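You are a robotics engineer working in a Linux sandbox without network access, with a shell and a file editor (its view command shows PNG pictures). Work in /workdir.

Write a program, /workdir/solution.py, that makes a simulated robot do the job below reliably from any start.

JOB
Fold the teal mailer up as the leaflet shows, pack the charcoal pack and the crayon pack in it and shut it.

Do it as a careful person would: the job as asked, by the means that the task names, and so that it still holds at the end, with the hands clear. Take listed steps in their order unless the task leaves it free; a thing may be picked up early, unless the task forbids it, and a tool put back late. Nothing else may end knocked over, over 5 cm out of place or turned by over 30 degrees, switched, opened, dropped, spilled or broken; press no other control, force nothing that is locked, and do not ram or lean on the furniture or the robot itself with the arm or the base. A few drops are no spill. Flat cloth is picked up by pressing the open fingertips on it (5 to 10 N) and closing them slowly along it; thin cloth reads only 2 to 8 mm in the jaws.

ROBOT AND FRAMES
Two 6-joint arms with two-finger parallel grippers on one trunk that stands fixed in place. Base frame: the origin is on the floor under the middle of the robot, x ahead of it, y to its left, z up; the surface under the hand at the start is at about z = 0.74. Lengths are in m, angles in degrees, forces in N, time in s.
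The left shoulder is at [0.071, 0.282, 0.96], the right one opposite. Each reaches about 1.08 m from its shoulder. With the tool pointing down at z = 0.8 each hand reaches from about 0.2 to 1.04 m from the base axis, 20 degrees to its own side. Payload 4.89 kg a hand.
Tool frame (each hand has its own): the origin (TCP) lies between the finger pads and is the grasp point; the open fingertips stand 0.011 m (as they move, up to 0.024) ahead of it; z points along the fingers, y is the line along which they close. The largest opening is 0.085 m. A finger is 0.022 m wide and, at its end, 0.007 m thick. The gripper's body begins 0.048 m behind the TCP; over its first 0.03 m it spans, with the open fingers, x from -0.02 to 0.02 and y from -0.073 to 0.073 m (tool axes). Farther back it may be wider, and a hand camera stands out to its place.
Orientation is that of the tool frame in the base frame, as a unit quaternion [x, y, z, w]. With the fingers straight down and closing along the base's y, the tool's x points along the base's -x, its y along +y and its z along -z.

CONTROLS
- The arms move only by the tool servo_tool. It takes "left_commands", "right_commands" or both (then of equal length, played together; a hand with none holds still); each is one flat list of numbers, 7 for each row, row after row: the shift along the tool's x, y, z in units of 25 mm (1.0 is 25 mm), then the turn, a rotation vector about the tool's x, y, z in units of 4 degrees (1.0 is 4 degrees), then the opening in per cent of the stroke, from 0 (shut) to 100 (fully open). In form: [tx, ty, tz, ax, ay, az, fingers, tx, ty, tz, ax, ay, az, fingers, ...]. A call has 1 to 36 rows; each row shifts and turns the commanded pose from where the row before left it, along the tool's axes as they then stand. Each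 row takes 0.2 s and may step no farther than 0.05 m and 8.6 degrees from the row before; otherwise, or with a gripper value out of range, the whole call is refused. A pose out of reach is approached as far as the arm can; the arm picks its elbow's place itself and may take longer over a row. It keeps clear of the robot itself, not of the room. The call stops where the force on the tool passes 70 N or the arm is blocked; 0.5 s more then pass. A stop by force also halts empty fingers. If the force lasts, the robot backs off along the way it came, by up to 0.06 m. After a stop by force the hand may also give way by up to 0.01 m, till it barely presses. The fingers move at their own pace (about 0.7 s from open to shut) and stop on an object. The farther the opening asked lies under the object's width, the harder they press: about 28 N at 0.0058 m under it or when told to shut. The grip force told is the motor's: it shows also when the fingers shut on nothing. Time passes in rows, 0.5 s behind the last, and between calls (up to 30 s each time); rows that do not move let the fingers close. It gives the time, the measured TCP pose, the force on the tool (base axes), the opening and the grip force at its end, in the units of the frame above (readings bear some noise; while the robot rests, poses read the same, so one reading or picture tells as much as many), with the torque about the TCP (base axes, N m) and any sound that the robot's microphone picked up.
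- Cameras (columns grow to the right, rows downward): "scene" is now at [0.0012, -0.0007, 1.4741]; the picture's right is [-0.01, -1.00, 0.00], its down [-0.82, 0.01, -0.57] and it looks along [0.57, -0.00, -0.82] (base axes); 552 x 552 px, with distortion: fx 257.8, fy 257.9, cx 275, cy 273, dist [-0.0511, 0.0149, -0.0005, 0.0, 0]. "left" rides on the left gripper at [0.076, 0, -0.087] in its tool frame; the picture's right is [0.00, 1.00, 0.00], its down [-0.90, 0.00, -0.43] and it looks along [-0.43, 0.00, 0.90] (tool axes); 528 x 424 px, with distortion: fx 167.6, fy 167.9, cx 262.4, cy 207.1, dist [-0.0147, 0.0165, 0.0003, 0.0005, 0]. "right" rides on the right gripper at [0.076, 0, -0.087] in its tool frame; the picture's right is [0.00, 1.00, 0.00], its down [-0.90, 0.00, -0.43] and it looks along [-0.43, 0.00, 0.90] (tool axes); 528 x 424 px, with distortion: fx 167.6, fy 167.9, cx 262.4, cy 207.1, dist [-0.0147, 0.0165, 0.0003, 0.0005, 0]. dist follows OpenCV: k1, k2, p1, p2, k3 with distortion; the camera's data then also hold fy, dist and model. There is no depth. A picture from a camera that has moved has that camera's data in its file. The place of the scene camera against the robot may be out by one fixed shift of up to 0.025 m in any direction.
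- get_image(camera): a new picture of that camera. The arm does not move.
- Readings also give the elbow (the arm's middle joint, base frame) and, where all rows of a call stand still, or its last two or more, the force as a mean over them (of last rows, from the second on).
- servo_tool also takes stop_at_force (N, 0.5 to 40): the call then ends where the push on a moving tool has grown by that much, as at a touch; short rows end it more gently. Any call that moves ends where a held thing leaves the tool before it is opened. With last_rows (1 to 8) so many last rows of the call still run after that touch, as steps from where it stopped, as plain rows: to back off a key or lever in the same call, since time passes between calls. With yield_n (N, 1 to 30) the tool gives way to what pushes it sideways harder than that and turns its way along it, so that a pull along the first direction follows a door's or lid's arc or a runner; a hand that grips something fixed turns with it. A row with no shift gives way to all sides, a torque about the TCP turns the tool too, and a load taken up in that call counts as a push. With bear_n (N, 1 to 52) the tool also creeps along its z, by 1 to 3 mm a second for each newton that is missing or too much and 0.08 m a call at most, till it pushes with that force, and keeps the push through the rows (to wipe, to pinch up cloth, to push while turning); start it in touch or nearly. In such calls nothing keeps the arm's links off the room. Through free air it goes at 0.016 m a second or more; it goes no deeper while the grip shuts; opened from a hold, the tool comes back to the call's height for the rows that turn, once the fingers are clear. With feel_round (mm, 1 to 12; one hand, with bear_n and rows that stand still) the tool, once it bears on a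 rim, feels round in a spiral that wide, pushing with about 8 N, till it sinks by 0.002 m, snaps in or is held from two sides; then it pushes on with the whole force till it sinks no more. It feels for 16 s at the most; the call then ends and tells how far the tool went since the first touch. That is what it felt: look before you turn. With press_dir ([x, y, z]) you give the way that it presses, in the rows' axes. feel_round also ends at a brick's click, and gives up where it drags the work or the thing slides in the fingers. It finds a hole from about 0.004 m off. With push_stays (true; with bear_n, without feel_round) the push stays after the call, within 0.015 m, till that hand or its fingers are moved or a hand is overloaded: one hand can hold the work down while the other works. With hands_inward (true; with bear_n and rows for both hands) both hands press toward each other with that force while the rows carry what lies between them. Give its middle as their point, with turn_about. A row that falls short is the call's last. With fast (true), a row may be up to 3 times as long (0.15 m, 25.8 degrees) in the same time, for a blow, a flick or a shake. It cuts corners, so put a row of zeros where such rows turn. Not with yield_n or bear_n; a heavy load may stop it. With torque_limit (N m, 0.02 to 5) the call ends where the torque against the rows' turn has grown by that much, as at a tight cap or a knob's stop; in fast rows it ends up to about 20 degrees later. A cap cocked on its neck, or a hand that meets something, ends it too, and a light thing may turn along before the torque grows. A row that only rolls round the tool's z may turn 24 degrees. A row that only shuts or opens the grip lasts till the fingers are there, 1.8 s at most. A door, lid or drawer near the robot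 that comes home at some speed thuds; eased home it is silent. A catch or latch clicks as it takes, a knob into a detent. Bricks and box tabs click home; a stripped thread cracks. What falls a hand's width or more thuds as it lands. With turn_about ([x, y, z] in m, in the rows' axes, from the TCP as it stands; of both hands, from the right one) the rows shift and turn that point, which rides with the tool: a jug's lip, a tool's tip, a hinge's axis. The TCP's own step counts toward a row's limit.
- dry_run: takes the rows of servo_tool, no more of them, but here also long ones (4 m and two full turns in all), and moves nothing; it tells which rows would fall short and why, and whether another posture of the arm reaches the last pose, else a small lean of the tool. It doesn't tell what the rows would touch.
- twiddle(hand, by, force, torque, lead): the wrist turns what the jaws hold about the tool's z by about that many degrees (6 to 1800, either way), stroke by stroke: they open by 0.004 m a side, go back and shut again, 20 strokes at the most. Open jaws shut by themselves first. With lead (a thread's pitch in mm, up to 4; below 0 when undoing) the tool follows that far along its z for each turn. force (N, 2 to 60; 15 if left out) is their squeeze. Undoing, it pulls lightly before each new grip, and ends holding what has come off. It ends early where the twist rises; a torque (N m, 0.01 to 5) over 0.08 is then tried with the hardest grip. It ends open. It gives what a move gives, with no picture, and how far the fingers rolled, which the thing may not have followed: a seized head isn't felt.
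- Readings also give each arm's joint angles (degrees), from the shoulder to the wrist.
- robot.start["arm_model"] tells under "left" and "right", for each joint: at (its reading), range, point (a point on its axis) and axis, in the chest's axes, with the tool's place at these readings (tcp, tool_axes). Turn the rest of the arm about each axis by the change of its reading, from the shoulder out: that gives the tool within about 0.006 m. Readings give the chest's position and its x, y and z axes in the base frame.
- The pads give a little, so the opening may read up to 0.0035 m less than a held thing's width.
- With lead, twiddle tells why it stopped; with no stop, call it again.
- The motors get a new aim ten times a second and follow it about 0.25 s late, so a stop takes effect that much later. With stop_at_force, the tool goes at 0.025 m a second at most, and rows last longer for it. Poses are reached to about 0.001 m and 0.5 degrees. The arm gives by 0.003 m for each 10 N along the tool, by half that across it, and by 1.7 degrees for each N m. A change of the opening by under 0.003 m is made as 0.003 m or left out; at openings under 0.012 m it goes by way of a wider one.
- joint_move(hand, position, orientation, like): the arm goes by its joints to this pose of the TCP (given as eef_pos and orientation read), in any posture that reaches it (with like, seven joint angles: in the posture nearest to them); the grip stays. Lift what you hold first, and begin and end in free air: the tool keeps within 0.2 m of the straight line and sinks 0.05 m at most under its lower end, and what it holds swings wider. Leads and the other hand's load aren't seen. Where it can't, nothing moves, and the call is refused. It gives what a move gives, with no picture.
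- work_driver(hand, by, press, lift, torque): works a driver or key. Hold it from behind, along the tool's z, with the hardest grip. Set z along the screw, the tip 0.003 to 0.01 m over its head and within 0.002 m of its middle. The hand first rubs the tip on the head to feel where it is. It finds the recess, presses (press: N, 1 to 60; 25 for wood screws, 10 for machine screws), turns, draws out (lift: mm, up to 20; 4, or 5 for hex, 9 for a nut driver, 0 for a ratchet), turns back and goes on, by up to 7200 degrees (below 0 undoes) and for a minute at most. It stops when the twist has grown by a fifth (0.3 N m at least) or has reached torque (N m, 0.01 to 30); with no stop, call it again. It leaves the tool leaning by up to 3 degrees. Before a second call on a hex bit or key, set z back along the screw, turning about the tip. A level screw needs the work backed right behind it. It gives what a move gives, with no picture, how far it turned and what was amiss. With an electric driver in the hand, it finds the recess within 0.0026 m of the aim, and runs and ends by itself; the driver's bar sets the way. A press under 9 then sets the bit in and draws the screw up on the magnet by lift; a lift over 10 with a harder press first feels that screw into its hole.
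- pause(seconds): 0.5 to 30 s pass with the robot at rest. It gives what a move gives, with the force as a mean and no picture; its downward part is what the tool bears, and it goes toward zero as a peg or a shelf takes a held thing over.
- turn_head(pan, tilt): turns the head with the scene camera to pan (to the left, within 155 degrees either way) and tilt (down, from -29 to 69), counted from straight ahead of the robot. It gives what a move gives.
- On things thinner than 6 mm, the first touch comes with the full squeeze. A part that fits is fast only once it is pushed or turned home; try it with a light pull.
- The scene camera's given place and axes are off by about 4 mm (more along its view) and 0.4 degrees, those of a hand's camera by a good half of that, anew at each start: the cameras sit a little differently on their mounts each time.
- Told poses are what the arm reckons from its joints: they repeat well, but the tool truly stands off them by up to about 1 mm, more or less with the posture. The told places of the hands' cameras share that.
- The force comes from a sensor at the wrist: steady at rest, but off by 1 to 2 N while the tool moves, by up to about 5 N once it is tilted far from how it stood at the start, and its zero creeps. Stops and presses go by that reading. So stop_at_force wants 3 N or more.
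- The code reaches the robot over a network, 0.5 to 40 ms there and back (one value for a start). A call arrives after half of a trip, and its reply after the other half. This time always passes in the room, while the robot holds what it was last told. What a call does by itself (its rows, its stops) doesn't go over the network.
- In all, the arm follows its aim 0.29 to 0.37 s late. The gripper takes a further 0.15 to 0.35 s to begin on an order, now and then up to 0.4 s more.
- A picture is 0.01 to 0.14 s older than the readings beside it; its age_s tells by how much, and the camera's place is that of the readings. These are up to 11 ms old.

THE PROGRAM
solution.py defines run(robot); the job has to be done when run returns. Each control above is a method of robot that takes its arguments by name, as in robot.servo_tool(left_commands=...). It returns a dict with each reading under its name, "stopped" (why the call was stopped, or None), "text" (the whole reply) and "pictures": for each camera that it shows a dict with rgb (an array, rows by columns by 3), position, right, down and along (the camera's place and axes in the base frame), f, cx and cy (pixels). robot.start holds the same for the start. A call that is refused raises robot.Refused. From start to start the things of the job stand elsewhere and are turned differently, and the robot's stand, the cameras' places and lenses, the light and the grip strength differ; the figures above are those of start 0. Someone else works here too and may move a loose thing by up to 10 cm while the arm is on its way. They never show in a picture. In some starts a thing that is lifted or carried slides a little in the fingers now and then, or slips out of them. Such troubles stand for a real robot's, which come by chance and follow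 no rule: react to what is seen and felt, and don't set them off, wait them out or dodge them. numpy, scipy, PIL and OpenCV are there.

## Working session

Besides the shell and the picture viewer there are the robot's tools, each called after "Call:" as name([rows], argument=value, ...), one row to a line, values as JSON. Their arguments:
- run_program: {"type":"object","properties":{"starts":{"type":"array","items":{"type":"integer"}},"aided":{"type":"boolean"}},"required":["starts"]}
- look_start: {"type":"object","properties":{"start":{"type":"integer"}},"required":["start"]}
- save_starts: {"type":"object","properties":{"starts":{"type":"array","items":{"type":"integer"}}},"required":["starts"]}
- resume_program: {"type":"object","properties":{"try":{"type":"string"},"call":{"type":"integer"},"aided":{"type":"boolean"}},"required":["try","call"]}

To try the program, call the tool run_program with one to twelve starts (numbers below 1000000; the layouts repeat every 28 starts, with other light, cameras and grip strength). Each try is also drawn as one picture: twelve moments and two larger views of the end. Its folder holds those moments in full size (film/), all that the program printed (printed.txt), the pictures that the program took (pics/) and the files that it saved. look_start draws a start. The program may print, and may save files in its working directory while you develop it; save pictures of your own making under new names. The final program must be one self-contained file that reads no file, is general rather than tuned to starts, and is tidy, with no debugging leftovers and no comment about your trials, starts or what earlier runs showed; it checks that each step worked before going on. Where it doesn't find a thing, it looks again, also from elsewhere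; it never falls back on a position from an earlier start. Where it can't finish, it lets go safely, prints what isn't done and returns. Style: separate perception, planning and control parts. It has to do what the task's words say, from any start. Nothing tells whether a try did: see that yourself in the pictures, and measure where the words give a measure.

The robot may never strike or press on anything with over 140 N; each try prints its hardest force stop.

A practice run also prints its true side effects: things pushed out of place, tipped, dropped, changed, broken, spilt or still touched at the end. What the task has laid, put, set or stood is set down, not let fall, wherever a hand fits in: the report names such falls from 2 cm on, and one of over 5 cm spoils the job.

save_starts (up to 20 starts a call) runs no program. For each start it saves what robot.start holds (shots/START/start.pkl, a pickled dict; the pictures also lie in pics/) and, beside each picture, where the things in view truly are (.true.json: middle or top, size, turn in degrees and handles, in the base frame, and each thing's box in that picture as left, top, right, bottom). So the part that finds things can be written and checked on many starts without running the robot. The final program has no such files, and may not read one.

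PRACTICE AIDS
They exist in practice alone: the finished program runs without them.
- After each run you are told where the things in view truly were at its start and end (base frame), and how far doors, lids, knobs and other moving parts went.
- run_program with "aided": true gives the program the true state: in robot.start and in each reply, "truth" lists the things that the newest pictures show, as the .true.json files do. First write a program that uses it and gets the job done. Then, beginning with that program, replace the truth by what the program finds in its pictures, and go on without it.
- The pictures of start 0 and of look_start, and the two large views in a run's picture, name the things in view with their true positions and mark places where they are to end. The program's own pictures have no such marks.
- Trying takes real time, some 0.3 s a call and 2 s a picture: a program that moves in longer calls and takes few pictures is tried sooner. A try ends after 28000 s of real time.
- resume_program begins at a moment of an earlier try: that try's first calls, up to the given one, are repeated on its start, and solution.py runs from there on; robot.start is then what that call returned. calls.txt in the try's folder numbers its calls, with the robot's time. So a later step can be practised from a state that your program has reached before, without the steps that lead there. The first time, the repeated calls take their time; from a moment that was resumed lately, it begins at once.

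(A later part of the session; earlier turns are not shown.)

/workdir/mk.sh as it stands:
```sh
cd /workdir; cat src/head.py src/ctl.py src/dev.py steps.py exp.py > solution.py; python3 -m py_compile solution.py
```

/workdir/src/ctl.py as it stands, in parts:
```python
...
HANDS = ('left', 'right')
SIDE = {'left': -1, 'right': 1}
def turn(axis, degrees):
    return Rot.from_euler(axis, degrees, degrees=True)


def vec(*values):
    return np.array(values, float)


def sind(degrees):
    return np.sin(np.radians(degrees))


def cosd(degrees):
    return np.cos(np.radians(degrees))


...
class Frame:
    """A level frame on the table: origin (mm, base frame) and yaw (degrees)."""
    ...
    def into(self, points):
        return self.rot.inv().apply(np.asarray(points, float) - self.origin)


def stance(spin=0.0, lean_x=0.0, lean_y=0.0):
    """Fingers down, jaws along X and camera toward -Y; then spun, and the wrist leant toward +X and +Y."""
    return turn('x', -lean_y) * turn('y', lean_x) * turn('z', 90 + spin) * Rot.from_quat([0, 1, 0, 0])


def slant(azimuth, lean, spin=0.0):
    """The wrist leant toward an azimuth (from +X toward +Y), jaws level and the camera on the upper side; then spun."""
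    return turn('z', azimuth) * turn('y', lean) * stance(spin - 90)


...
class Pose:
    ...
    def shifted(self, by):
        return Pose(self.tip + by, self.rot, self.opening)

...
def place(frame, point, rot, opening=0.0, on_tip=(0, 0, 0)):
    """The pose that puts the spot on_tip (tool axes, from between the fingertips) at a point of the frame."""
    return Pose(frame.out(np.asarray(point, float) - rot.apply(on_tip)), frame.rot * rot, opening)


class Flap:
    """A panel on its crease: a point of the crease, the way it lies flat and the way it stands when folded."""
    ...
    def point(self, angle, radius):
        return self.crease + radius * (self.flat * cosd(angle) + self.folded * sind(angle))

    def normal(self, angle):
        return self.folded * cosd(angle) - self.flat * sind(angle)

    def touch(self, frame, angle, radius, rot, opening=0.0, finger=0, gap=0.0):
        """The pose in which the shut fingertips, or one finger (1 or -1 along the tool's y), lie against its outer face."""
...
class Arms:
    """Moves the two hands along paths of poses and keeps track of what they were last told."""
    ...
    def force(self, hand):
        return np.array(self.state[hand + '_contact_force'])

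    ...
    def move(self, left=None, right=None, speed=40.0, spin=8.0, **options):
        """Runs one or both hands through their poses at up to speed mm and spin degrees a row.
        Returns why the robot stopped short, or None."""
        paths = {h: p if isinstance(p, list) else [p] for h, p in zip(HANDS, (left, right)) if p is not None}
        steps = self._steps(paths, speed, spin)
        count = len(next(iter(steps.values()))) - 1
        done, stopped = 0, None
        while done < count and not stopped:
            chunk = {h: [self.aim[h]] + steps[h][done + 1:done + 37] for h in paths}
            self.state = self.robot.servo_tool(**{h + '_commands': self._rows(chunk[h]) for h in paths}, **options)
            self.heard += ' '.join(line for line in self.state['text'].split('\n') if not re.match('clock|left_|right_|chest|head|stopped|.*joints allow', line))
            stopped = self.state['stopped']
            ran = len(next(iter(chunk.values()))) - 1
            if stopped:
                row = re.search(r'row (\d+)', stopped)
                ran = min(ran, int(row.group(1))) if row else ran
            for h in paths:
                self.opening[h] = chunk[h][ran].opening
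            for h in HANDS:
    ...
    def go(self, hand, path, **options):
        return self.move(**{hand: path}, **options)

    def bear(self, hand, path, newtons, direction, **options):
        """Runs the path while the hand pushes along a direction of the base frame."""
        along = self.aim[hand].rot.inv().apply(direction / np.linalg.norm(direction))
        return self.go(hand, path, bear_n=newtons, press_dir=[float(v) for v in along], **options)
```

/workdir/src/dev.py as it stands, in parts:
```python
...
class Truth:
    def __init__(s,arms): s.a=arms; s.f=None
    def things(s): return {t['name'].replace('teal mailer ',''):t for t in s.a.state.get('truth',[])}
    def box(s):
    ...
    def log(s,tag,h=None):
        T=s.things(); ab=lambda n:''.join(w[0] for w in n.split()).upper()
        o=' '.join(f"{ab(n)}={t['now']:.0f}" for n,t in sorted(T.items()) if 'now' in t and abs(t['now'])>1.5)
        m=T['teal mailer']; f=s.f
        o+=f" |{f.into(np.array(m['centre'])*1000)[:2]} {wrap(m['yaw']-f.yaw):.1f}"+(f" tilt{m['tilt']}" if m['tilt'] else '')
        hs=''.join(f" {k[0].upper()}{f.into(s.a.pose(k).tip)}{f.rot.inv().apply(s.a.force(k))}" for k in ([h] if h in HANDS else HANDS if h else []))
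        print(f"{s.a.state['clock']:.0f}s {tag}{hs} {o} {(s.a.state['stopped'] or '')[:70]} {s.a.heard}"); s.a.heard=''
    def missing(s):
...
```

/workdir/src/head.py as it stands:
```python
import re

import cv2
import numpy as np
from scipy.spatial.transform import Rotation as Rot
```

Call:
run_program(starts=[0])

```text
start 0: the program ran to its end; ended at 2 s after 82 calls; force stops 0; side effects: none; picture: runs/022_start0/film.png
truly, at the start (base frame, m): teal mailer middle [0.58, -0.016, 0.741], turned -84.0 degrees; charcoal pack middle [0.652, 0.329, 0.748], turned 64.0 degrees; teal mailer inside top [0.584, -0.016, 0.743], turned -84.0 degrees; crayon pack middle [0.484, -0.329, 0.748], turned 147.0 degrees; teal mailer right inner wall middle [0.602, -0.219, 0.741], turned to 0.0 degrees (shut 90.0, open 0.0); teal mailer right wall top middle [0.598, -0.185, 0.741], turned to 0.0 degrees (shut 90.0, open 0.0); teal mailer right front ear middle [0.51, -0.148, 0.741], turned to -0.0 degrees (shut 90.0, open 0.0); teal mailer right outer wall middle [0.595, -0.15, 0.741], turned to -0.0 degrees (shut 90.0, open 0.0); teal mailer left inner wall middle [0.559, 0.187, 0.741], turned to 0.0 degrees (shut 90.0, open 0.0); teal mailer left lid wing middle [0.737, 0.116, 0.741], turned to 0.0 degrees (shut 90.0, open 0.0); teal mailer left back ear middle [0.651, 0.116, 0.741], turned to 0.0 degrees (shut 90.0, open 0.0); teal mailer left wall top middle [0.563, 0.153, 0.741], turned to 0.0 degrees (shut 90.0, open 0.0); teal mailer right back ear middle [0.677, -0.13, 0.741], turned to 0.0 degrees (shut 90.0, open 0.0); teal mailer left outer wall middle [0.566, 0.118, 0.741], turned to -0.0 degrees (shut 90.0, open 0.0); teal mailer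 front wall middle [0.496, -0.025, 0.741], turned to 0.0 degrees (shut 90.0, open 0.0); teal mailer right lid wing middle [0.761, -0.113, 0.741], turned to 0.0 degrees (shut 90.0, open 0.0)
truly, at the end (base frame, m): teal mailer middle [0.58, -0.016, 0.741], turned -84.0 degrees; charcoal pack middle [0.652, 0.329, 0.748], turned 64.0 degrees; teal mailer inside top [0.584, -0.016, 0.743], turned -84.0 degrees; crayon pack middle [0.484, -0.329, 0.748], turned 147.0 degrees; teal mailer front wall middle [0.496, -0.025, 0.741], turned to 0.0 degrees (shut 90.0, open 0.0); teal mailer right outer wall middle [0.595, -0.15, 0.741], turned to -0.0 degrees (shut 90.0, open 0.0); teal mailer right inner wall middle [0.602, -0.219, 0.741], turned to 0.0 degrees (shut 90.0, open 0.0); teal mailer left inner wall middle [0.559, 0.187, 0.741], turned to 0.0 degrees (shut 90.0, open 0.0); teal mailer left wall top middle [0.563, 0.153, 0.741], turned to 0.0 degrees (shut 90.0, open 0.0); teal mailer left front ear middle [0.484, 0.098, 0.741], turned to -0.0 degrees (shut 90.0, open 0.0); teal mailer left outer wall middle [0.566, 0.118, 0.741], turned to -0.0 degrees (shut 90.0, open 0.0); teal mailer right back ear middle [0.677, -0.13, 0.741], turned to 0.0 degrees (shut 90.0, open 0.0); teal mailer back wall middle [0.666, -0.007, 0.741], turned to -0.0 degrees (shut 90.0, open 0.0); teal mailer left back ear middle [0.651, 0.116, 0.741], turned to 0.0 degrees (shut 90.0, open 0.0); teal mailer left lid wing middle [0.737, 0.116, 0.741], turned to 0.0 degrees (shut 90.0, open 0.0); teal mailer right lid wing middle [0.761, -0.113, 0.741], turned to 0.0 degrees (shut 90.0, open 0.0)
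truly, parts that move: teal mailer right inner wall turns from 90 (shut) to 0 (open) degrees: 0 at the start, 0 to 0 on the way, 0 at the end; teal mailer right wall top turns from 90 (shut) to 0 (open) degrees: 0 at the start, 0 to 0 on the way, 0 at the end; teal mailer right front ear turns from 90 (shut) to 0 (open) degrees: -0 at the start, -0 to -0 on the way, -0 at the end; teal mailer right outer wall turns from 90 (shut) to 0 (open) degrees: -0 at the start, -0 to -0 on the way, -0 at the end; teal mailer left inner wall turns from 90 (shut) to 0 (open) degrees: 0 at the start, 0 to 0 on the way, 0 at the end; teal mailer left lid wing turns from 90 (shut) to 0 (open) degrees: 0 at the start, 0 to 0 on the way, 0 at the end; teal mailer left back ear turns from 90 (shut) to 0 (open) degrees: 0 at the start, 0 to 0 on the way, 0 at the end; teal mailer left wall top turns from 90 (shut) to 0 (open) degrees: 0 at the start, 0 to 0 on the way, 0 at the end
70 0 [285, 300, 315, 315]
70 20 [285, 300, 315, 315]
70 35 [315, 330, 345, None]
205 0 [315, 330, 345, 360]
205 20 [None, None, None, None]
205 35 [None, None, None, None]
right hand would fall short: row 1 (row 1: the arm would meet the robot's body; short by 0.059 m and 18.0 degrees; another posture of the arm reaches the last pose)
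right hand would fall short: row 1 (row 1: the arm would meet the robot's body; short by 0.059 m and 18.0 degrees; another posture of the arm reaches the last pose)
```

```bash
cd /workdir; cat > steps.py <<'E'
EDGE=391
DOWN=vec(0,0,-1)
def hold(a,hand,f,point,rot,n=40,T=None):
    p=place(f,point,rot)
    a.go(hand,[p.shifted([0,0,25]),p.shifted([0,0,1.5])],speed=30)
    a.bear(hand,[a.aim[hand]]*3,n,DOWN,push_stays=True)
    F=a.force(hand)*[1,1,0]
    if np.linalg.norm(F)>4:
        a.bear(hand,[a.aim[hand].shifted(F/3.3)]*2,n,DOWN,push_stays=True)
    if T: T.log('hold',hand)
def unhold(a,hand,up=25):
    a.go(hand,[a.aim[hand].shifted([0,0,up+12])])
def position(a,T,behind,X=100,Y=20,up=25):
    goal=Frame([EDGE+behind,0,740],-90)
    for k in range(2):
        f=T.box()
        if np.linalg.norm(goal.origin-f.origin)<3 and abs(goal.yaw-f.yaw)<1: break
        def at(fr,z): return {h:place(fr,(SIDE[h]*X,Y,z),stance()) for h in HANDS}
        a.move(**{h:[at(f,up)[h],at(f,3.5)[h]] for h in HANDS})
        n=int(np.linalg.norm(goal.origin-f.origin)/8)+2
        fr=[Frame(f.origin+(goal.origin-f.origin)*i/n,f.yaw+(goal.yaw-f.yaw)*i/n) for i in range(n+1)]
        fr=[fr[0]]*4+fr+[fr[-1]]
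        a.move(**{h:[at(x,3.5)[h] for x in fr] for h in HANDS},bear_n=12)
        a.move(**at(goal,up)); print(goal.into(T.box().origin),T.f.yaw,a.heard)
def back(a,T):
    f=T.box(); R=slant(25,60); A=stance(0,-15)
    ax=f.rot.apply(turn('z',25).apply([1,0,0]))
    under=place(f,(62,243,13),R)
    a.move(left=[place(f,(-45,-102,30),A)]*2+[place(f,(-45,-102,7),A)],right=[place(f,(130,200,80),stance(-30,20)),under.shifted(ax*60+[0,0,40]),under.shifted(ax*60)]); T.log('ready','both')
    a.go('left',place(f,(-45,-102,-11),A),speed=4); T.log('seesaw','left'); print(T.things().get('tuck flap',{}).get('centre'))
    a.go('right',under,speed=15); T.log('under','right')
    a.go('left',[place(f,(-45,-102,z),A) for z in (-7,-3,1,5,40)]); T.log('off','right')
    hold(a,'left',f,(-30,15,5.5),stance(0,-15,-15),T=T)
    lid=Flap((62,54,1.5),(0,1,0),(0,0,1))
    a.go('right',[lid.touch(f,d,189,R) for d in [*range(10,101,10),90,75,60,45]],speed=25); T.log('45','both')
    unhold(a,'left')
    hold(a,'left',f,(-157,0,7),stance(0,-35,0),T=T)
    a.go('right',[lid.touch(f,d,189,R) for d in [*range(50,151,10),150,150]],speed=25); T.log('150','both')
    a.go('right',[lid.touch(f,d,189,R) for d in (135,120,100,85,70,60)]+[lid.touch(f,60,189,R).shifted(f.rot.apply([130,0,30]))],speed=35); T.log('rel','both')
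    unhold(a,'left',60)
def side_lift(a,T,hand,top=31):
    f=T.f; s=SIDE[hand]; L=22; R=stance(0,0,-L)
    chain=Flap((s*103.3,-50.5,0),(s,0,0),(0,0,1))
    def ramp(d,back,out=0): return place(f,chain.point(d,90)+[0,back*sind(L)-out,-back*cosd(L)],R,0,(-11,0,0))
    a.go(hand,[ramp(0,-30,5),ramp(0,-5,10),ramp(0,30,8)],speed=25); T.log('under',hand)
    a.go(hand,[ramp(0,30),ramp(15,30),ramp(top+3,30),ramp(top+3,30)],speed=9); T.log('top',hand)
    a.go(hand,[ramp(15,30),ramp(10,30,10),ramp(10,-30,10)],speed=20); T.log('rel',hand)
def sides_lift(a,T):
    for hand,other in (('right','left'),('left','right')):
        f=T.box(); s=SIDE[hand]
        a.move(**{hand:[place(f,(s*190,0,90),stance()),place(f,(s*190,-70,50),stance(0,0,-20))],other:[place(f,(-s*170,0,120),stance(0,-s*10)),place(f,(-s*20,5,70),stance(0,-s*15))]})
        hold(a,other,f,(-s*20,5,5.5),stance(0,-s*15),T=T)
        side_lift(a,T,hand)
        unhold(a,other,40)
def front(a,T):
    f=T.box(); X=70
    R=stance(0,0,-25); e=lambda y,z:place(f,(X,y,z),R,0,(-11,0,0))
    A=stance(0,-20,0)
    a.move(left=[place(f,(-40,16,40),A)],right=[e(-130,30)])
    hold(a,'left',f,(-40,16,5.5),A,T=T)
    wall=Flap((X,-54,1.5),(0,-1,0),(0,0,1))
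    w=lambda d:wall.touch(f,d,48,stance(0,0,np.interp(d,[80,130],[-25,0])))
    def ramp(d,back): return e(-54-63*cosd(d)+back*sind(25),63*sind(d)-back*cosd(25))
    a.go('right',[e(-124,0),e(-113,-27)],speed=25); T.log('under','right')
    a.go('right',[ramp(0,30),ramp(15,25),ramp(30,20),ramp(45,15)]+[w(d) for d in (62,75,90,105,120,135,142,142)],speed=9); T.log('142','right')
    a.go('right',[w(d) for d in (120,100,80,60)]+[w(60).shifted([0,0,60])],speed=20); T.log('rel','right')
def ears(a,T,hand,walls=(73,72)):
    f=T.f; s=SIDE[hand]; R=stance(0,s*45)
    for e,th in zip((-1,1),walls):
        wall=Flap((s*100,e*54,1.5),(0,e,0),(0,0,1))
        ear=Flap(wall.point(th,27),(s,0,0),wall.normal(th))
        t=lambda d,**k:ear.touch(f,d,32,R,**k)
        p=t(0,gap=10); out=f.rot.apply([s,0,0])
        a.go(hand,[p.shifted(out*35+[0,0,60]),p.shifted(out*35+[0,0,10]),p]); T.log('at',hand)
        a.go(hand,[t(d) for d in (0,15,30,45,60,75,90,105,120,135,143,143)],speed=9); T.log('143',hand)
        a.go(hand,[t(d) for d in (125,105,85,70)]+[t(70).shifted(out*40+[0,0,25])],speed=20); T.log('rel',hand)
def side_roll(a,T,hand):
    f=T.f; s=SIDE[hand]
    chain=Flap((s*103.3,0,1.5),(s,0,0),(0,0,1))
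    c=lambda d,r=122,**k:chain.touch(f,d,r,stance(0,s*np.interp(d,[30,100],[45,15])),**k)
    out=f.rot.apply([s,0,0]); p=place(f,(s*224,0,8),stance(0,s*45))
    a.go(hand,[p.shifted(out*25+[0,0,50]),p.shifted(out*25),p],speed=25); T.log('under',hand)
    a.go(hand,[c(d) for d in (20,30,45,60,75,90)],speed=15); T.log('90',hand)
    inner=Flap((s*96,0,67),(s,0,0),(0,0,1))
    for d,r,lean,op in ((100,52,15,0),(115,52,12,0),(130,50,10,20),(150,48,5,45),(170,46,0,65),(190,44,0,70)):
        a.go(hand,[inner.touch(f,d,r,stance(0,s*lean),op,s)]*2,speed=8); T.log(d,hand)
E
cat > exp.py <<'E'
def run(robot):
    a=Arms(robot); T=Truth(a); f=T.box()
    position(a,T,22)
    back(a,T)
    sides_lift(a,T)
    position(a,T,88,X=88,Y=10,up=40)
    front(a,T)
    ears(a,T,'right')
    unhold(a,'left',90)
    f=T.box()
    a.move(left=place(f,(-170,-40,110),stance(0,-30)),right=[place(f,(170,0,120),stance(0,20)),place(f,(40,0,90),stance(0,20))])
    hold(a,'right',f,(40,0,5.5),stance(0,20),T=T)
    ears(a,T,'left')
    side_roll(a,T,'left')
E
python3 - <<'E'
s=open('/workdir/src/dev.py').read()
s=s.replace("if 'now' in t and abs(t['now'])>1.5)","if 'now' in t and abs(t['now']-s.last.get(n,0))>1.5 and not s.last.update({n:t['now']}))")
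s=s.replace("s.a=arms; s.f=None","s.a=arms; s.f=None; s.last={}")
s=s.replace("{s.a.heard}","{s.a.heard[:200]}")
open('/workdir/src/dev.py','w').write(s)
E
bash mk.sh
```

```text
(no output)
```

Call:
run_program(starts=[0], aided=true)

```text
start 0: the program ran to its end; ended at 165 s after 75 calls; force stops 1, the hardest at 70 N; side effects: home box is still touched; picture: runs/023_start0/film.png
truly, at the start (base frame, m): teal mailer middle [0.58, -0.016, 0.741], turned -84.0 degrees; charcoal pack middle [0.652, 0.329, 0.748], turned 64.0 degrees; teal mailer inside top [0.584, -0.016, 0.743], turned -84.0 degrees; crayon pack middle [0.484, -0.329, 0.748], turned 147.0 degrees; teal mailer right inner wall middle [0.602, -0.219, 0.741], turned to 0.0 degrees (shut 90.0, open 0.0); teal mailer right wall top middle [0.598, -0.185, 0.741], turned to 0.0 degrees (shut 90.0, open 0.0); teal mailer right front ear middle [0.51, -0.148, 0.741], turned to -0.0 degrees (shut 90.0, open 0.0); teal mailer right outer wall middle [0.595, -0.15, 0.741], turned to -0.0 degrees (shut 90.0, open 0.0); teal mailer left inner wall middle [0.559, 0.187, 0.741], turned to 0.0 degrees (shut 90.0, open 0.0); teal mailer left lid wing middle [0.737, 0.116, 0.741], turned to 0.0 degrees (shut 90.0, open 0.0); teal mailer left back ear middle [0.651, 0.116, 0.741], turned to 0.0 degrees (shut 90.0, open 0.0); teal mailer left wall top middle [0.563, 0.153, 0.741], turned to 0.0 degrees (shut 90.0, open 0.0); teal mailer right back ear middle [0.677, -0.13, 0.741], turned to 0.0 degrees (shut 90.0, open 0.0); teal mailer left outer wall middle [0.566, 0.118, 0.741], turned to -0.0 degrees (shut 90.0, open 0.0); teal mailer front wall middle [0.496, -0.025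, 0.741], turned to 0.0 degrees (shut 90.0, open 0.0); teal mailer right lid wing middle [0.761, -0.113, 0.741], turned to 0.0 degrees (shut 90.0, open 0.0)
truly, at the end (base frame, m): teal mailer middle [0.463, 0.053, 0.741], turned -97.0 degrees; charcoal pack middle [0.652, 0.329, 0.748], turned 64.0 degrees; teal mailer inside top [0.467, 0.053, 0.743], turned -97.0 degrees; crayon pack middle [0.484, -0.329, 0.748], turned 147.0 degrees; teal mailer left front ear middle [0.43, 0.167, 0.778], turned to 68.8 degrees (shut 90.0, open 0.0); teal mailer left back ear middle [0.525, 0.154, 0.779], turned to 69.9 degrees (shut 90.0, open 0.0); teal mailer right front ear middle [0.403, -0.049, 0.778], turned to 69.5 degrees (shut 90.0, open 0.0); teal mailer front wall middle [0.396, 0.061, 0.77], turned to 64.8 degrees (shut 90.0, open 0.0); teal mailer back wall middle [0.532, 0.045, 0.769], turned to 61.1 degrees (shut 90.0, open 0.0); teal mailer left outer wall middle [0.479, 0.187, 0.742], turned to 0.4 degrees (shut 90.0, open 0.0); teal mailer right outer wall middle [0.446, -0.081, 0.742], turned to 0.1 degrees (shut 90.0, open 0.0); teal mailer right back ear middle [0.512, -0.077, 0.77], turned to 10.8 degrees (shut 90.0, open 0.0); teal mailer left wall top middle [0.484, 0.222, 0.742], turned to 0.1 degrees (shut 90.0, open 0.0); teal mailer left lid wing middle [0.584, 0.154, 0.844], turned to 0.5 degrees (shut 90.0, open 0.0); teal mailer right wall top middle [0.442, -0.115, 0.743], turned to 29.7 degrees (shut 90.0, open 0.0); teal mailer left inner wall middle [0.488, 0.256, 0.742], turned to 0.5 degrees (shut 90.0, open 0.0)
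truly, parts that move: teal mailer right inner wall turns from 90 (shut) to 0 (open) degrees: 0 at the start, 0 to 9.4 on the way, 0.6 at the end; teal mailer right wall top turns from 90 (shut) to 0 (open) degrees: 0 at the start, 0 to 67.1 on the way, 29.7 at the end; teal mailer right front ear turns from 90 (shut) to 0 (open) degrees: -0 at the start, -6.3 to 137.8 on the way, 69.5 at the end; teal mailer right outer wall turns from 90 (shut) to 0 (open) degrees: -0 at the start, -0.3 to 2.5 on the way, 0.1 at the end; teal mailer left inner wall turns from 90 (shut) to 0 (open) degrees: 0 at the start, 0 to 0.9 on the way, 0.5 at the end; teal mailer left lid wing turns from 90 (shut) to 0 (open) degrees: 0 at the start, 0 to 0.6 on the way, 0.5 at the end; teal mailer left back ear turns from 90 (shut) to 0 (open) degrees: 0 at the start, -4 to 137 on the way, 69.9 at the end; teal mailer left wall top turns from 90 (shut) to 0 (open) degrees: 0 at the start, -0.6 to 1.1 on the way, 0.1 at the end
  38.6][ 0.3 -6.7  3. ] FW=138 LFE=-6 RFE=-6 |[-0.  1.] 0.0  
107s rel R[ 70.  -89.3  96.4][ 0.5 -0.4  1. ] FW=70 LFE=-1 RFE=-1 |[-0.  1.] 0.0  
110s at R[132.4 -84.9  19.5][-2.  -0.9  3.6]  |[-0.  1.] 0.0  
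114s 143 R[ 80.9 -34.6  35.7][-1.  -0.4  3.6] FW=66 RFE=138 |[-0.  1.] 0.0  
116s rel R[160.2 -36.4  59.5][-2.3 -1.2  3.4] FW=64 RFE=70 |[-0.  1.] 0.0  
118s at R[143.6  90.9  24.7][-2.  -1.1  2.9] BW=58 |[-9. -1.] 1.0 stopped in row 7 (left hand): the force on the tool passed its limit a stops so far: 1, the hardest at 70 N
123s 143 R[83.7 35.5 37.1][ 3.5 -0.3  3.1] BW=76 L=2 RBE=28 RLW=11 RWT=30 |[-53. -12.] -6.0  stops so far: 1, the hardest at 70 N
125s rel R[161.3  36.8  61. ][-2.3 -1.   3.2] BW=68 RBE=11 RLW=0 |[-53. -12.] -7.0  stops so far: 1, the hardest at 70 N
132s hold R[39.3  0.2  2.4][-0.6 -1.  36.9]  |[0.1 0.3] 0.2  stops so far: 1, the hardest at 70 Nstops so far: 1, the hardest at 70 Nstops so far: 1, the hardest at 70 Nstops so far: 1, the hardest at 70 Nstops so far: 1, the hardest at 70 N
135s at L[-131.9  -83.5   20.4][-1.6 -1.   1. ] LFE=4 |[0.1 0.3] 0.2  stops so far: 1, the hardest at 70 N
139s 143 L[-81.  -33.4  36. ][-3.4 -0.5  1.1] FW=68 LFE=136 |[0.1 0.3] 0.2  stops so far: 1, the hardest at 70 N
141s rel L[-160.3  -35.6   59.6][-1.7 -0.4  0.2] FW=65 LFE=69 |[0.1 0.3] 0.2  stops so far: 1, the hardest at 70 N
144s at L[-131.7   85.4   19.5][-2.2 -0.2  0.9]  |[0.1 0.3] 0.2  stops so far: 1, the hardest at 70 N
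148s 143 L[-80.8  36.2  36.2][-3.1 -0.7  1.5] BW=64 LBE=137 |[0.1 0.3] 0.2  stops so far: 1, the hardest at 70 N
150s rel L[-159.3   38.1   60.1][-1.2 -1.   0.3] BW=61 LBE=70 |[0.1 0.3] 0.2  stops so far: 1, the hardest at 70 N
152s under L[-223.1    0.4    8. ][-1.8 -0.4  0.6]  |[0.1 0.3] 0.2  stops so far: 1, the hardest at 70 N
156s 90 L[-110.8    0.8  123.6][-1.3 -0.8  0.5]  |[0.1 0.3] 0.2  stops so far: 1, the hardest at 70 N
157s 100 L[-94.2   1.  118. ][-1.5 -0.3  0.3]  |[0.1 0.3] 0.2  stops so far: 1, the hardest at 70 N
159s 115 L[-80.2   1.1 115.3][-0.3 -0.2 -0.3]  |[0.1 0.3] 0.2  stops so far: 1, the hardest at 70 N
160s 130 L[-79.6   1.3 105.6][-0.7 -0.1 -0.2]  |[0.1 0.3] 0.2  stops so far: 1, the hardest at 70 N
162s 150 L[-80.9   0.8  91.2][-1.1  0.1  0. ]  |[0.1 0.3] 0.2  stops so far: 1, the hardest at 70 N
163s 170 L[-85.6   0.6  76.7][-0.5 -0.2  0.5]  |[0.1 0.3] 0.2  stops so far: 1, the hardest at 70 N
165s 190 L[-89.7   0.5  60.8][ 0.1 -0.6  0. ]  |[0.1 0.3] 0.2  stops so far: 1, the hardest at 70 N
```

```bash
cd /workdir; cut -c1-330 runs/023_start0/printed.txt | head -26; sed -n 1,75p runs/023_start0/calls.txt | awk '{printf "%s:%s ",$1,$2}'
```

```text
[ 0. 12.  0.] -90.0 
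[-0.2  2.8  0. ] -89.66757924624758 
18s ready L[ -44.9 -102.     7. ][-1.  -0.3  1.3] R[116.9 267.7  13. ][-3.  -0.7  3. ]  |[0.2 0.2] -0.3  
20s seesaw L[ -44.9 -101.7  -11.3][-0.9 -0.8  1.4]  |[ 0.2 -1.8] 0.7 tilt12  
[0.659, 0.002, 0.795]
22s under R[ 62.3 243.2  12.6][-3.  -1.4  3.5]  |[ 0.2 -1.8] 0.7 tilt12  
23s off R[ 62.1 243.2  12.8][-3.2 -1.1  2.9]  |[ 0.2 -1.8] 0.7 tilt9  
27s hold L[-30.4  15.8   5.2][-1.6 -2.6 38.2] BW=7 L=6 |[ 0.2 -1.8] 0.7  
34s 45 L[-30.4  15.9   5.2][-1.5 -3.5 40.7] R[ 62.4 196.9 125.9][-2.8 -1.2  3. ] BW=45 L=2 TF=2 |[ 0.2 -1.8] 0.7  
39s hold L[-157.1   -0.3    4.1][-0.5 -1.2 38.5]  |[-0.8 -2.8] 0.7  
44s 150 L[-157.1   -0.3    4.1][-0.5 -1.5 38.4] R[  61.4 -103.3  105.4][-3.5  0.3  4.4] LBE=-4 L=17 |[-0.8 -2.8] -0.3  
49s rel L[-157.1   -0.3    4.1][-0.4 -1.2 38.9] R[190.8 161.4 187.5][-3.6 -1.1  3. ] BW=68 LBE=-1 L=4 |[-0.8 -2.8] -0.3  
58s hold L[-19.6   4.5   2.3][-2.5 -3.4 38.5]  |[-0.3  0. ] -0.5  
60s under R[194.  -57.3 -32.3][ 0.9 -0.6  1.5]  |[-0.3  0. ] -0.5  
63s top R[179.7 -50.2  17.6][ 3.  -2.4 -1.7] RIW=9 ROW=2 RWT=67 |[-0.3  2. ] 1.5  
65s rel R[193.2 -82.2  39.5][ 0.4 -0.8  0.9] RIW=1 ROW=0 RWT=31 |[-0.3  2. ] 1.5  
72s hold R[19.2  3.8  2.2][ 0.4 -3.9 39.4]  |[0. 0.] 0.2  
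74s under L[-193.7  -58.1  -31.9][ 0.1 -0.6 -0.8]  |[0. 0.] 0.2  
76s top L[-178.3  -50.3   18.6][-0.3 -0.2 -0.8]  |[0.1 3. ] -1.8  
79s rel L[-191.5  -81.5   39.1][ 0.6 -0.3 -0.7]  |[0.1 3. ] -1.8  
[ -0.3 -12.7   0. ] -90.28408565782084 
[ 0. -4.  0.] -90.0 
97s hold L[-39.5  16.2   2.9][-1.4 -3.3 40.2] BW=61 |[-0.  0.] 0.0  
98s under R[  69.3 -122.7  -32.2][ 0.8 -0.5  1.4]  |[-0.  0.] 0.0  
104s 142 R[ 69.8 -23.6  38.6][ 0.3 -6.7  3. ] FW=138 LFE=-6 RFE=-6 |[-0.  1.] 0.0  
107s rel R[ 70.  -89.3  96.4][ 0.5 -0.4  1. ] FW=70 LFE=-1 RFE=-1 |[-0.  1.] 0.0  
1:2.9 2:9.4 3:10.3 4:11.4 5:13.9 6:14.8 7:18.3 8:20.0 9:21.5 10:23.2 11:24.9 12:26.1 13:27.2 14:34.1 15:35.0 16:36.9 17:38.2 18:39.2 19:44.5 20:49.2 21:50.3 22:54.0 23:55.3 24:56.5 25:57.6 26:60.3 27:62.8 28:64.7 29:65.7 30:68.2 31:69.5 32:70.8 33:71.9 34:73.6 35:76.1 36:78.9 37:80.0 38:82.7 39:86.3 40:87.2 41:88.3 42:90.8 43:91.7 44:93.4 45:94.5 46:95.8 47:96.9 48:98.4 49:104.1 50:106.9 51:109.6 52:113.9 53:116.0 54:118.4 55:122.9 56:125.0 57:126.3 58:128.8 59:130.1 60:131.3 61:132.4 62:135.1 63:139.4 64:141.4 65:143.6 66:147.8 67:149.9 68:152.0 69:155.9 70:157.4 71:158.7 72:160.0 73:161.5 74:163.0 75:165.2 
```

View /workdir/runs/023_start0/film.png

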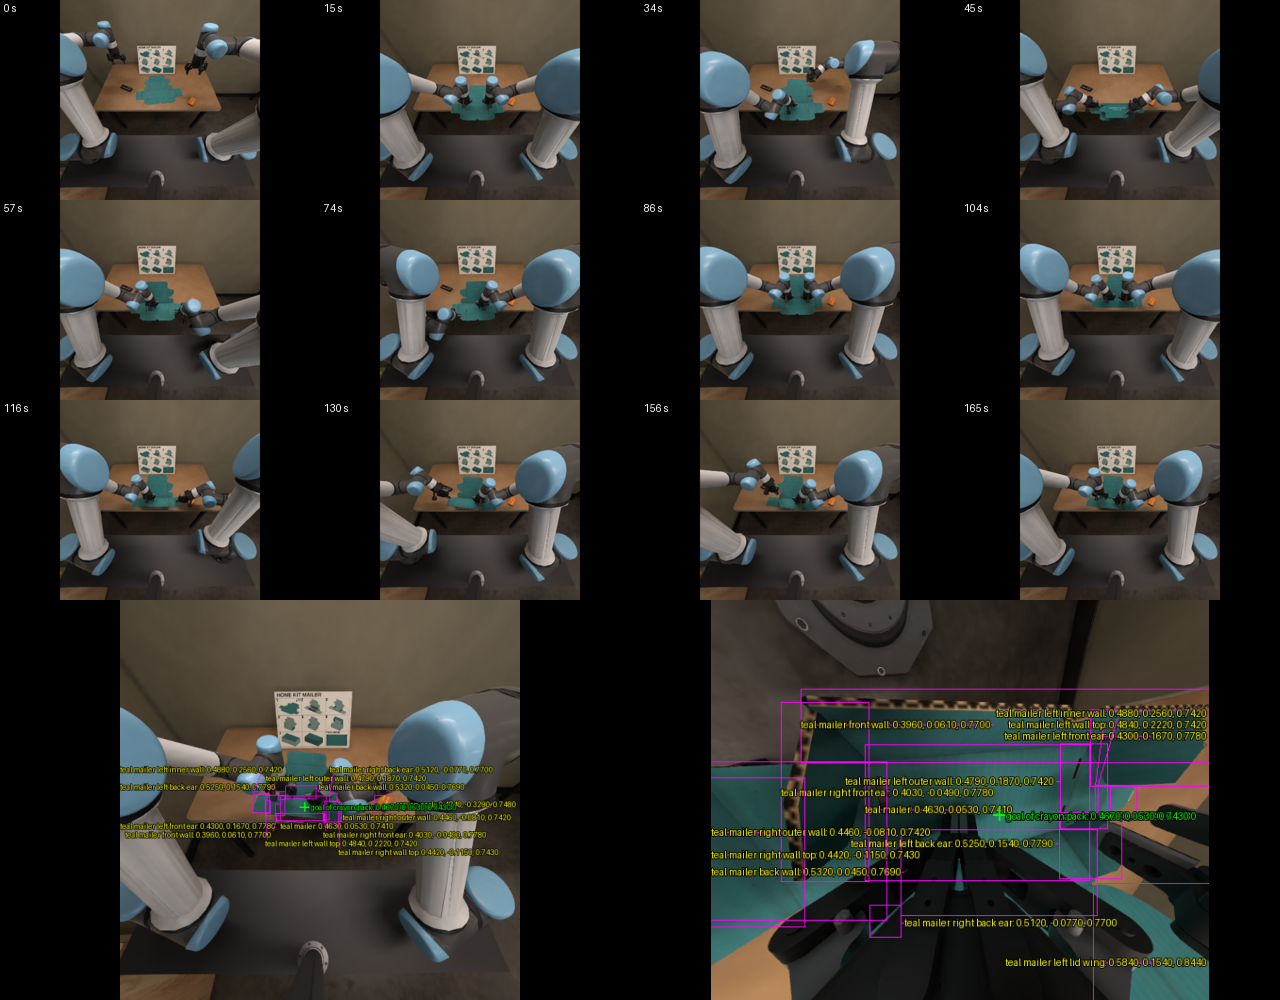

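```bash
cd /workdir; python3 - <<'E'
s=open('/workdir/src/ctl.py').read()
s=s.replace("chest|head|stopped|","chest|head|stop|")
open('/workdir/src/ctl.py','w').write(s)
E
cat > exp.py <<'E'
def run(robot):
    a=Arms(robot); T=Truth(a); f=T.box(); hand,other,s='right','left',1
    hold(a,other,f,(20,5,5.5),stance(0,-s*25),n=50,T=T)
    L=28; R=stance(0,0,-L)
    chain=Flap((s*103.3,-54.5,0),(s,0,0),(0,0,1))
    def ramp(d,back,out=0): return place(f,chain.point(d,50)+[0,back*sind(L)-out,-back*cosd(L)],R,0,(-11,0,0))
    a.go(hand,[ramp(0,-30,5),ramp(0,-5,10),ramp(0,22,8),ramp(0,22,8)],speed=25); T.log('under',hand)
    for d in (0,3,6,9,12,16,20,25,30,35,40):
        a.go(hand,[ramp(d,22)]*2,speed=9); T.log(d,hand)
    a.go(hand,[ramp(15,22),ramp(10,22,20),ramp(10,-30,20)],speed=20); T.log('rel',hand); print({k:t['now'] for k,t in T.things().items() if 'now' in t})
E
bash mk.sh
```

```text
(no output)
```

Call:
resume_program(try="023_start0", call=22, aided=true)

```text
start 0: the program ran to its end; ended at 74 s after 16 calls; force stops 0; side effects: home box is still touched; picture: runs/024_start0/film.png
truly, at the start (base frame, m): teal mailer middle [0.58, -0.016, 0.741], turned -84.0 degrees; charcoal pack middle [0.652, 0.329, 0.748], turned 64.0 degrees; teal mailer inside top [0.584, -0.016, 0.743], turned -84.0 degrees; crayon pack middle [0.484, -0.329, 0.748], turned 147.0 degrees; teal mailer right inner wall middle [0.602, -0.219, 0.741], turned to 0.0 degrees (shut 90.0, open 0.0); teal mailer right wall top middle [0.598, -0.185, 0.741], turned to 0.0 degrees (shut 90.0, open 0.0); teal mailer right front ear middle [0.51, -0.148, 0.741], turned to -0.0 degrees (shut 90.0, open 0.0); teal mailer right outer wall middle [0.595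, -0.15, 0.741], turned to -0.0 degrees (shut 90.0, open 0.0); teal mailer left inner wall middle [0.559, 0.187, 0.741], turned to 0.0 degrees (shut 90.0, open 0.0); teal mailer left lid wing middle [0.737, 0.116, 0.741], turned to 0.0 degrees (shut 90.0, open 0.0); teal mailer left back ear middle [0.651, 0.116, 0.741], turned to 0.0 degrees (shut 90.0, open 0.0); teal mailer left wall top middle [0.563, 0.153, 0.741], turned to 0.0 degrees (shut 90.0, open 0.0); teal mailer right back ear middle [0.677, -0.13, 0.741], turned to 0.0 degrees (shut 90.0, open 0.0); teal mailer left outer wall middle [0.566, 0.118, 0.741], turned to -0.0 degrees (shut 90.0, open 0.0); teal mailer front wall middle [0.496, -0.025, 0.741], turned to 0.0 degrees (shut 90.0, open 0.0); teal mailer right lid wing middle [0.761, -0.113, 0.741], turned to 0.0 degrees (shut 90.0, open 0.0)
truly, at the end (base frame, m): teal mailer middle [0.416, 0.004, 0.741], turned -89.0 degrees; charcoal pack middle [0.652, 0.329, 0.748], turned 64.0 degrees; teal mailer inside top [0.42, 0.004, 0.743], turned -89.0 degrees; crayon pack middle [0.484, -0.329, 0.748], turned 147.0 degrees; teal mailer back wall middle [0.484, 0.005, 0.77], turned to 62.4 degrees (shut 90.0, open 0.0); teal mailer right front ear middle [0.334, -0.121, 0.738], turned to -10.8 degrees (shut 90.0, open 0.0); teal mailer front wall middle [0.331, 0.002, 0.742], turned to 1.3 degrees (shut 90.0, open 0.0); teal mailer right wall top middle [0.42, -0.166, 0.743], turned to 0.0 degrees (shut 90.0, open 0.0); teal mailer right outer wall middle [0.419, -0.131, 0.742], turned to 1.0 degrees (shut 90.0, open 0.0); teal mailer lid middle [0.52, 0.006, 0.845], turned to 3.9 degrees (shut 90.0, open 0.0); teal mailer right back ear middle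 [0.487, -0.119, 0.768], turned to -0.6 degrees (shut 90.0, open 0.0); teal mailer right inner wall middle [0.42, -0.2, 0.743], turned to 0.0 degrees (shut 90.0, open 0.0); teal mailer left outer wall middle [0.413, 0.139, 0.742], turned to 0.8 degrees (shut 90.0, open 0.0); teal mailer left back ear middle [0.481, 0.129, 0.768], turned to -1.0 degrees (shut 90.0, open 0.0); teal mailer left front ear middle [0.329, 0.126, 0.742], turned to 0.0 degrees (shut 90.0, open 0.0); teal mailer right lid wing middle [0.523, -0.109, 0.846], turned to 0.1 degrees (shut 90.0, open 0.0)
truly, parts that move: teal mailer right inner wall turns from 90 (shut) to 0 (open) degrees: 0 at the start, 0 to 0 on the way, 0 at the end; teal mailer right wall top turns from 90 (shut) to 0 (open) degrees: 0 at the start, 0 to 0.1 on the way, 0 at the end; teal mailer right front ear turns from 90 (shut) to 0 (open) degrees: -0 at the start, -29.7 to -0 on the way, -10.8 at the end; teal mailer right outer wall turns from 90 (shut) to 0 (open) degrees: -0 at the start, -0 to 2.6 on the way, 1 at the end; teal mailer left inner wall turns from 90 (shut) to 0 (open) degrees: 0 at the start, 0 to 0 on the way, 0 at the end; teal mailer left lid wing turns from 90 (shut) to 0 (open) degrees: 0 at the start, 0 to 0 on the way, 0 at the end; teal mailer left back ear turns from 90 (shut) to 0 (open) degrees: 0 at the start, -4 to 0 on the way, -1 at the end; teal mailer left wall top turns from 90 (shut) to 0 (open) degrees: 0 at the start, 0 to 0.8 on the way, 0.7 at the end
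58s hold L[20.2  4.6  2.8][-2.9 -3.5 48.7] BW=68 L=4 |[-0.2  0.2] -0.3  
60s under R[153.4 -61.4 -24.6][ 0.8 -0.9  2.7] RFE=-30 |[-0.2  0.2] -0.3  
61s 0 R[153.9 -54.  -24.7][ 1.1 -3.8  2.3]  |[-0.2  0.2] -0.3  
62s 3 R[153.9 -53.9 -22.9][ 1.6 -3.3 -0.2] RFE=-28 ROW=2 |[-0.2  0.2] -0.3  
63s 6 R[153.5 -54.5 -21.2][ 3.1 -5.3 -3.7] RFE=-26 |[-0.2  0.2] -0.3  
64s 9 R[153.7 -55.3 -19.5][ 3.6 -6.1 -4.6] RFE=-24 |[-0.2  0.2] 0.7  
65s 12 R[153.1 -55.7 -17.8][ 2.5 -6.9 -6.1] RFE=-23 |[-0.2  0.2] 0.7  
66s 16 R[153.2 -55.7 -14.9][ 6.2 -5.6 -8.3] RFE=-20 |[-0.2  1.2] 0.7  
67s 20 R[153.6 -55.7 -13.5][  9.   -7.8 -14. ]  |[-0.2  1.2] 0.7  
68s 25 R[153.4 -56.6 -11. ][ 11.6  -6.5 -16.3] FW=4 RFE=-17 |[-0.2  1.2] 0.7  
70s 30 R[152.6 -56.7  -8.8][ 15.2  -8.2 -21.1] FW=6 |[-1.2  2.2] 0.7  
71s 35 R[151.5 -57.5  -6.6][ 17.4  -8.8 -22.4] RFE=-15 |[-1.2  2.2] 0.7  
72s 40 R[150.  -57.7  -3.5][ 21.7  -8.4 -23.6] BW=64 |[-3.2  2.2] 0.7 tilt1  
74s rel R[153.3 -98.2  29.5][ 1.3 -0.6  1.2] FW=1 RFE=-11 |[-3.2  3.2] 0.7  
{'back wall': 62.4, 'right front ear': -10.8, 'front wall': 1.3, 'right wall top': 0.0, 'right outer wall': 1.0, 'lid': 3.9, 'right back ear': -0.6, 'right inner wall': 0.0, 'left outer wall': 0.8, 'left back ear': -1.0, 'left front ear': 0.0, 'right lid wing': 0.1}
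```

```bash
cd /workdir
python3 - <<'E'
s=open('/workdir/steps.py').read()
i=s.index('def side_lift'); j=s.index('def front')
s=s[:i]+'''def side_lift(a,T,hand,top=60):
    f=T.f; s=SIDE[hand]; L=24; R=stance(0,0,-L)
    chain=Flap((s*103.3,-50,0),(s,0,0),(0,0,1))
    def ramp(d,back,out=0): return place(f,chain.point(d,108)+[0,back*sind(L)-out,-back*cosd(L)],R,0,(-11,0,0))
    a.go(hand,[ramp(0,-30,0),ramp(0,-5,6),ramp(0,26,6)],speed=25); T.log('under',hand)
    for d in (10,20,30,45,top):
        a.go(hand,[ramp(d,26)]*2,speed=9); T.log(d,hand)
    a.go(hand,[ramp(40,26),ramp(20,26),ramp(20,26,20)],speed=20); T.log('rel',hand)
'''+s[j:]
i=s.index('def side_roll')
s=s[:i]+'''def side_roll(a,T,hand):
    f=T.f; s=SIDE[hand]
    chain=Flap((s*103.3,0,1.5),(s,0,0),(0,0,1))
    c=lambda d,r=120,**k:chain.touch(f,d,r,stance(0,s*np.interp(d,[45,100],[30,15]),np.interp(d,[30,70],[10,0])),**k)
    out=f.rot.apply([s,0,0]); p=c(15)
    a.go(hand,[place(f,(s*235,-70,40),stance(0,0,0)),p.shifted(out*25),p],speed=25); T.log('under',hand)
    a.go(hand,[c(d) for d in (20,30,45,60,75)],speed=15); T.log('75',hand)
    a.go(hand,[c(d) for d in (90,90)],speed=15); T.log('90',hand)
    inner=Flap((s*96,0,67),(s,0,0),(0,0,1))
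    for d,r,lean,op in ((100,52,15,0),(115,52,12,0),(130,50,10,20),(150,48,5,45),(170,46,0,65),(190,44,0,70)):
        a.go(hand,[inner.touch(f,d,r,stance(0,s*lean),op,s)]*2,speed=8); T.log(d,hand)
'''
open('/workdir/steps.py','w').write(s)
E
cat > exp.py <<'E'
def run(robot):
    a=Arms(robot); T=Truth(a); f=T.box()
    a.move(left=[place(f,(-190,20,100),slant(180,20)),place(f,(-170,0,100),stance())],right=place(f,(170,0,110),stance()))
    position(a,T,22,X=158,Y=0,up=25)
    f=T.box()
    a.move(left=[place(f,(-170,0,110),stance()),place(f,(-40,10,100),stance(0,-15))],right=[place(f,(200,0,80),stance()),place(f,(210,-60,60),stance(0,0,-20))])
    hold(a,'left',f,(-40,10,5.5),stance(0,-15),T=T)
    side_lift(a,T,'right')
    side_roll(a,T,'right')
E
bash mk.sh
```

```text
(no output)
```

Call:
resume_program(try="020_start0", call=58, aided=true)

```text
start 0: the program ran to its end; ended at 178 s after 27 calls; force stops 0; side effects: home box is still touched; picture: runs/025_start0/film.png
truly, at the start (base frame, m): teal mailer middle [0.58, -0.016, 0.741], turned -84.0 degrees; charcoal pack middle [0.652, 0.329, 0.748], turned 64.0 degrees; teal mailer inside top [0.584, -0.016, 0.743], turned -84.0 degrees; crayon pack middle [0.484, -0.329, 0.748], turned 147.0 degrees; teal mailer right inner wall middle [0.602, -0.219, 0.741], turned to 0.0 degrees (shut 90.0, open 0.0); teal mailer right wall top middle [0.598, -0.185, 0.741], turned to 0.0 degrees (shut 90.0, open 0.0); teal mailer right front ear middle [0.51, -0.148, 0.741], turned to -0.0 degrees (shut 90.0, open 0.0); teal mailer right outer wall middle [0.595, -0.15, 0.741], turned to -0.0 degrees (shut 90.0, open 0.0); teal mailer left inner wall middle [0.559, 0.187, 0.741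], turned to 0.0 degrees (shut 90.0, open 0.0); teal mailer left lid wing middle [0.737, 0.116, 0.741], turned to 0.0 degrees (shut 90.0, open 0.0); teal mailer left back ear middle [0.651, 0.116, 0.741], turned to 0.0 degrees (shut 90.0, open 0.0); teal mailer left wall top middle [0.563, 0.153, 0.741], turned to 0.0 degrees (shut 90.0, open 0.0); teal mailer right back ear middle [0.677, -0.13, 0.741], turned to 0.0 degrees (shut 90.0, open 0.0); teal mailer left outer wall middle [0.566, 0.118, 0.741], turned to -0.0 degrees (shut 90.0, open 0.0); teal mailer front wall middle [0.496, -0.025, 0.741], turned to 0.0 degrees (shut 90.0, open 0.0); teal mailer right lid wing middle [0.761, -0.113, 0.741], turned to 0.0 degrees (shut 90.0, open 0.0)
truly, at the end (base frame, m): teal mailer middle [0.415, -0.001, 0.741], turned -90.0 degrees; charcoal pack middle [0.652, 0.329, 0.748], turned 64.0 degrees; teal mailer inside top [0.419, -0.001, 0.743], turned -90.0 degrees; crayon pack middle [0.484, -0.329, 0.748], turned 147.0 degrees; teal mailer right front ear middle [0.373, -0.108, 0.777], turned to 73.2 degrees (shut 90.0, open 0.0); teal mailer right back ear middle [0.459, -0.11, 0.777], turned to 66.3 degrees (shut 90.0, open 0.0); teal mailer back wall middle [0.48, 0.0, 0.771], turned to 69.6 degrees (shut 90.0, open 0.0); teal mailer left back ear middle [0.458, 0.109, 0.777], turned to 66.8 degrees (shut 90.0, open 0.0); teal mailer left front ear middle [0.372, 0.106, 0.777], turned to 72.4 degrees (shut 90.0, open 0.0); teal mailer right outer wall middle [0.415, -0.136, 0.742], turned to 0.0 degrees (shut 90.0, open 0.0); teal mailer front wall middle [0.35, -0.001, 0.771], turned to 71.0 degrees (shut 90.0, open 0.0); teal mailer left outer wall middle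 [0.414, 0.134, 0.742], turned to 0.1 degrees (shut 90.0, open 0.0); teal mailer right lid wing middle [0.505, -0.115, 0.851], turned to 7.0 degrees (shut 90.0, open 0.0); teal mailer right wall top middle [0.415, -0.17, 0.742], turned to -0.3 degrees (shut 90.0, open 0.0); teal mailer left wall top middle [0.414, 0.169, 0.742], turned to 1.0 degrees (shut 90.0, open 0.0); teal mailer lid middle [0.508, 0.0, 0.85], turned to 1.5 degrees (shut 90.0, open 0.0)
truly, parts that move: teal mailer right inner wall turns from 90 (shut) to 0 (open) degrees: 0 at the start, 0 to 0.4 on the way, 0.3 at the end; teal mailer right wall top turns from 90 (shut) to 0 (open) degrees: 0 at the start, -0.3 to 1 on the way, -0.3 at the end; teal mailer right front ear turns from 90 (shut) to 0 (open) degrees: -0 at the start, -0 to 73.3 on the way, 73.2 at the end; teal mailer right outer wall turns from 90 (shut) to 0 (open) degrees: -0 at the start, -0.1 to 0.1 on the way, 0 at the end; teal mailer left inner wall turns from 90 (shut) to 0 (open) degrees: 0 at the start, 0 to 0 on the way, -0 at the end; teal mailer left lid wing turns from 90 (shut) to 0 (open) degrees: 0 at the start, 0 to 0.9 on the way, 0.9 at the end; teal mailer left back ear turns from 90 (shut) to 0 (open) degrees: 0 at the start, 0 to 67 on the way, 66.8 at the end; teal mailer left wall top turns from 90 (shut) to 0 (open) degrees: 0 at the start, 0 to 1.1 on the way, 1 at the end
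[0.3 4.3 0. ] -89.0 
[0.3 1.  0. ] -90.0 
151s hold L[-39.5  10.7   2.5][-2.7 -0.8 37.5] BW=70 FW=71 LBE=67 LFE=72 RFE=73 |[-0.3  0. ] 0.0  
152s under R[210.4 -68.   37.4][ 0.7 -0.2  1.9]  |[-0.3  0. ] 0.0  right hand out of reach, approached as far as the arm can: row 2 (row 2: the arm would meet the robot's body; short by 0.016 m and 2.0 degrees) SHORT right 67
154s 10 R[211.1 -53.2  -0.9][  5.6 -14.8  30. ]  |[-0.3  0. ] 0.0  
155s 20 R[205.2 -48.7   8.4][ 0.9 -0.6  1.1]  |[-0.3  0. ] 0.0  
157s 30 R[197.6 -49.3  25.8][ 0.7 -0.5  1. ]  |[-0.3  0. ] 0.0  
158s 45 R[179.8 -49.1  47.7][ 0.8 -0.6  1.1] RBE=66 |[-0.3  0. ] 0.0  
160s 60 R[157.8 -49.3  64.7][ 0.8 -0.3  1.4]  |[ 0.7 -0. ] 0.0  
162s rel R[205.1 -68.6   8.5][ 0.8 -0.3  1.4]  |[ 0.7 -0. ] 0.0  
164s under R[222.1   0.1  24.3][-2.  -0.4  2.3]  |[ 0.7 -0. ] 0.0  
167s 75 R[142.6   0.  114.5][-1.4 -0.5  1.9] RLW=7 |[ 0.7 -0. ] 0.0  
169s 90 R[111.6  -0.1 120.4][-0.6 -0.3  1.9]  |[ 0.7 -0. ] 0.0  
170s 100 R[ 95.3   0.1 116.9][-0.7 -0.5  1.5]  |[ 0.7 -0. ] 0.0  
172s 115 R[ 81.5   0.1 114.1][-0.6  0.2  0.9]  |[ 0.7 -0. ] 0.0  
173s 130 R[ 80.7   0.5 104.6][-0.7 -0.1  1.2]  |[0.7 1. ] 0.0  
174s 150 R[82.2  0.6 90.2][0.  0.3 0.9]  |[0.7 1. ] 0.0  
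176s 170 R[87.8  0.5 76. ][-0.7  0.1  0.7]  |[0.7 1. ] 0.0  
178s 190 R[91.5  0.4 60.4][0.2 0.1 0.5]  |[0.7 1. ] 0.0
```

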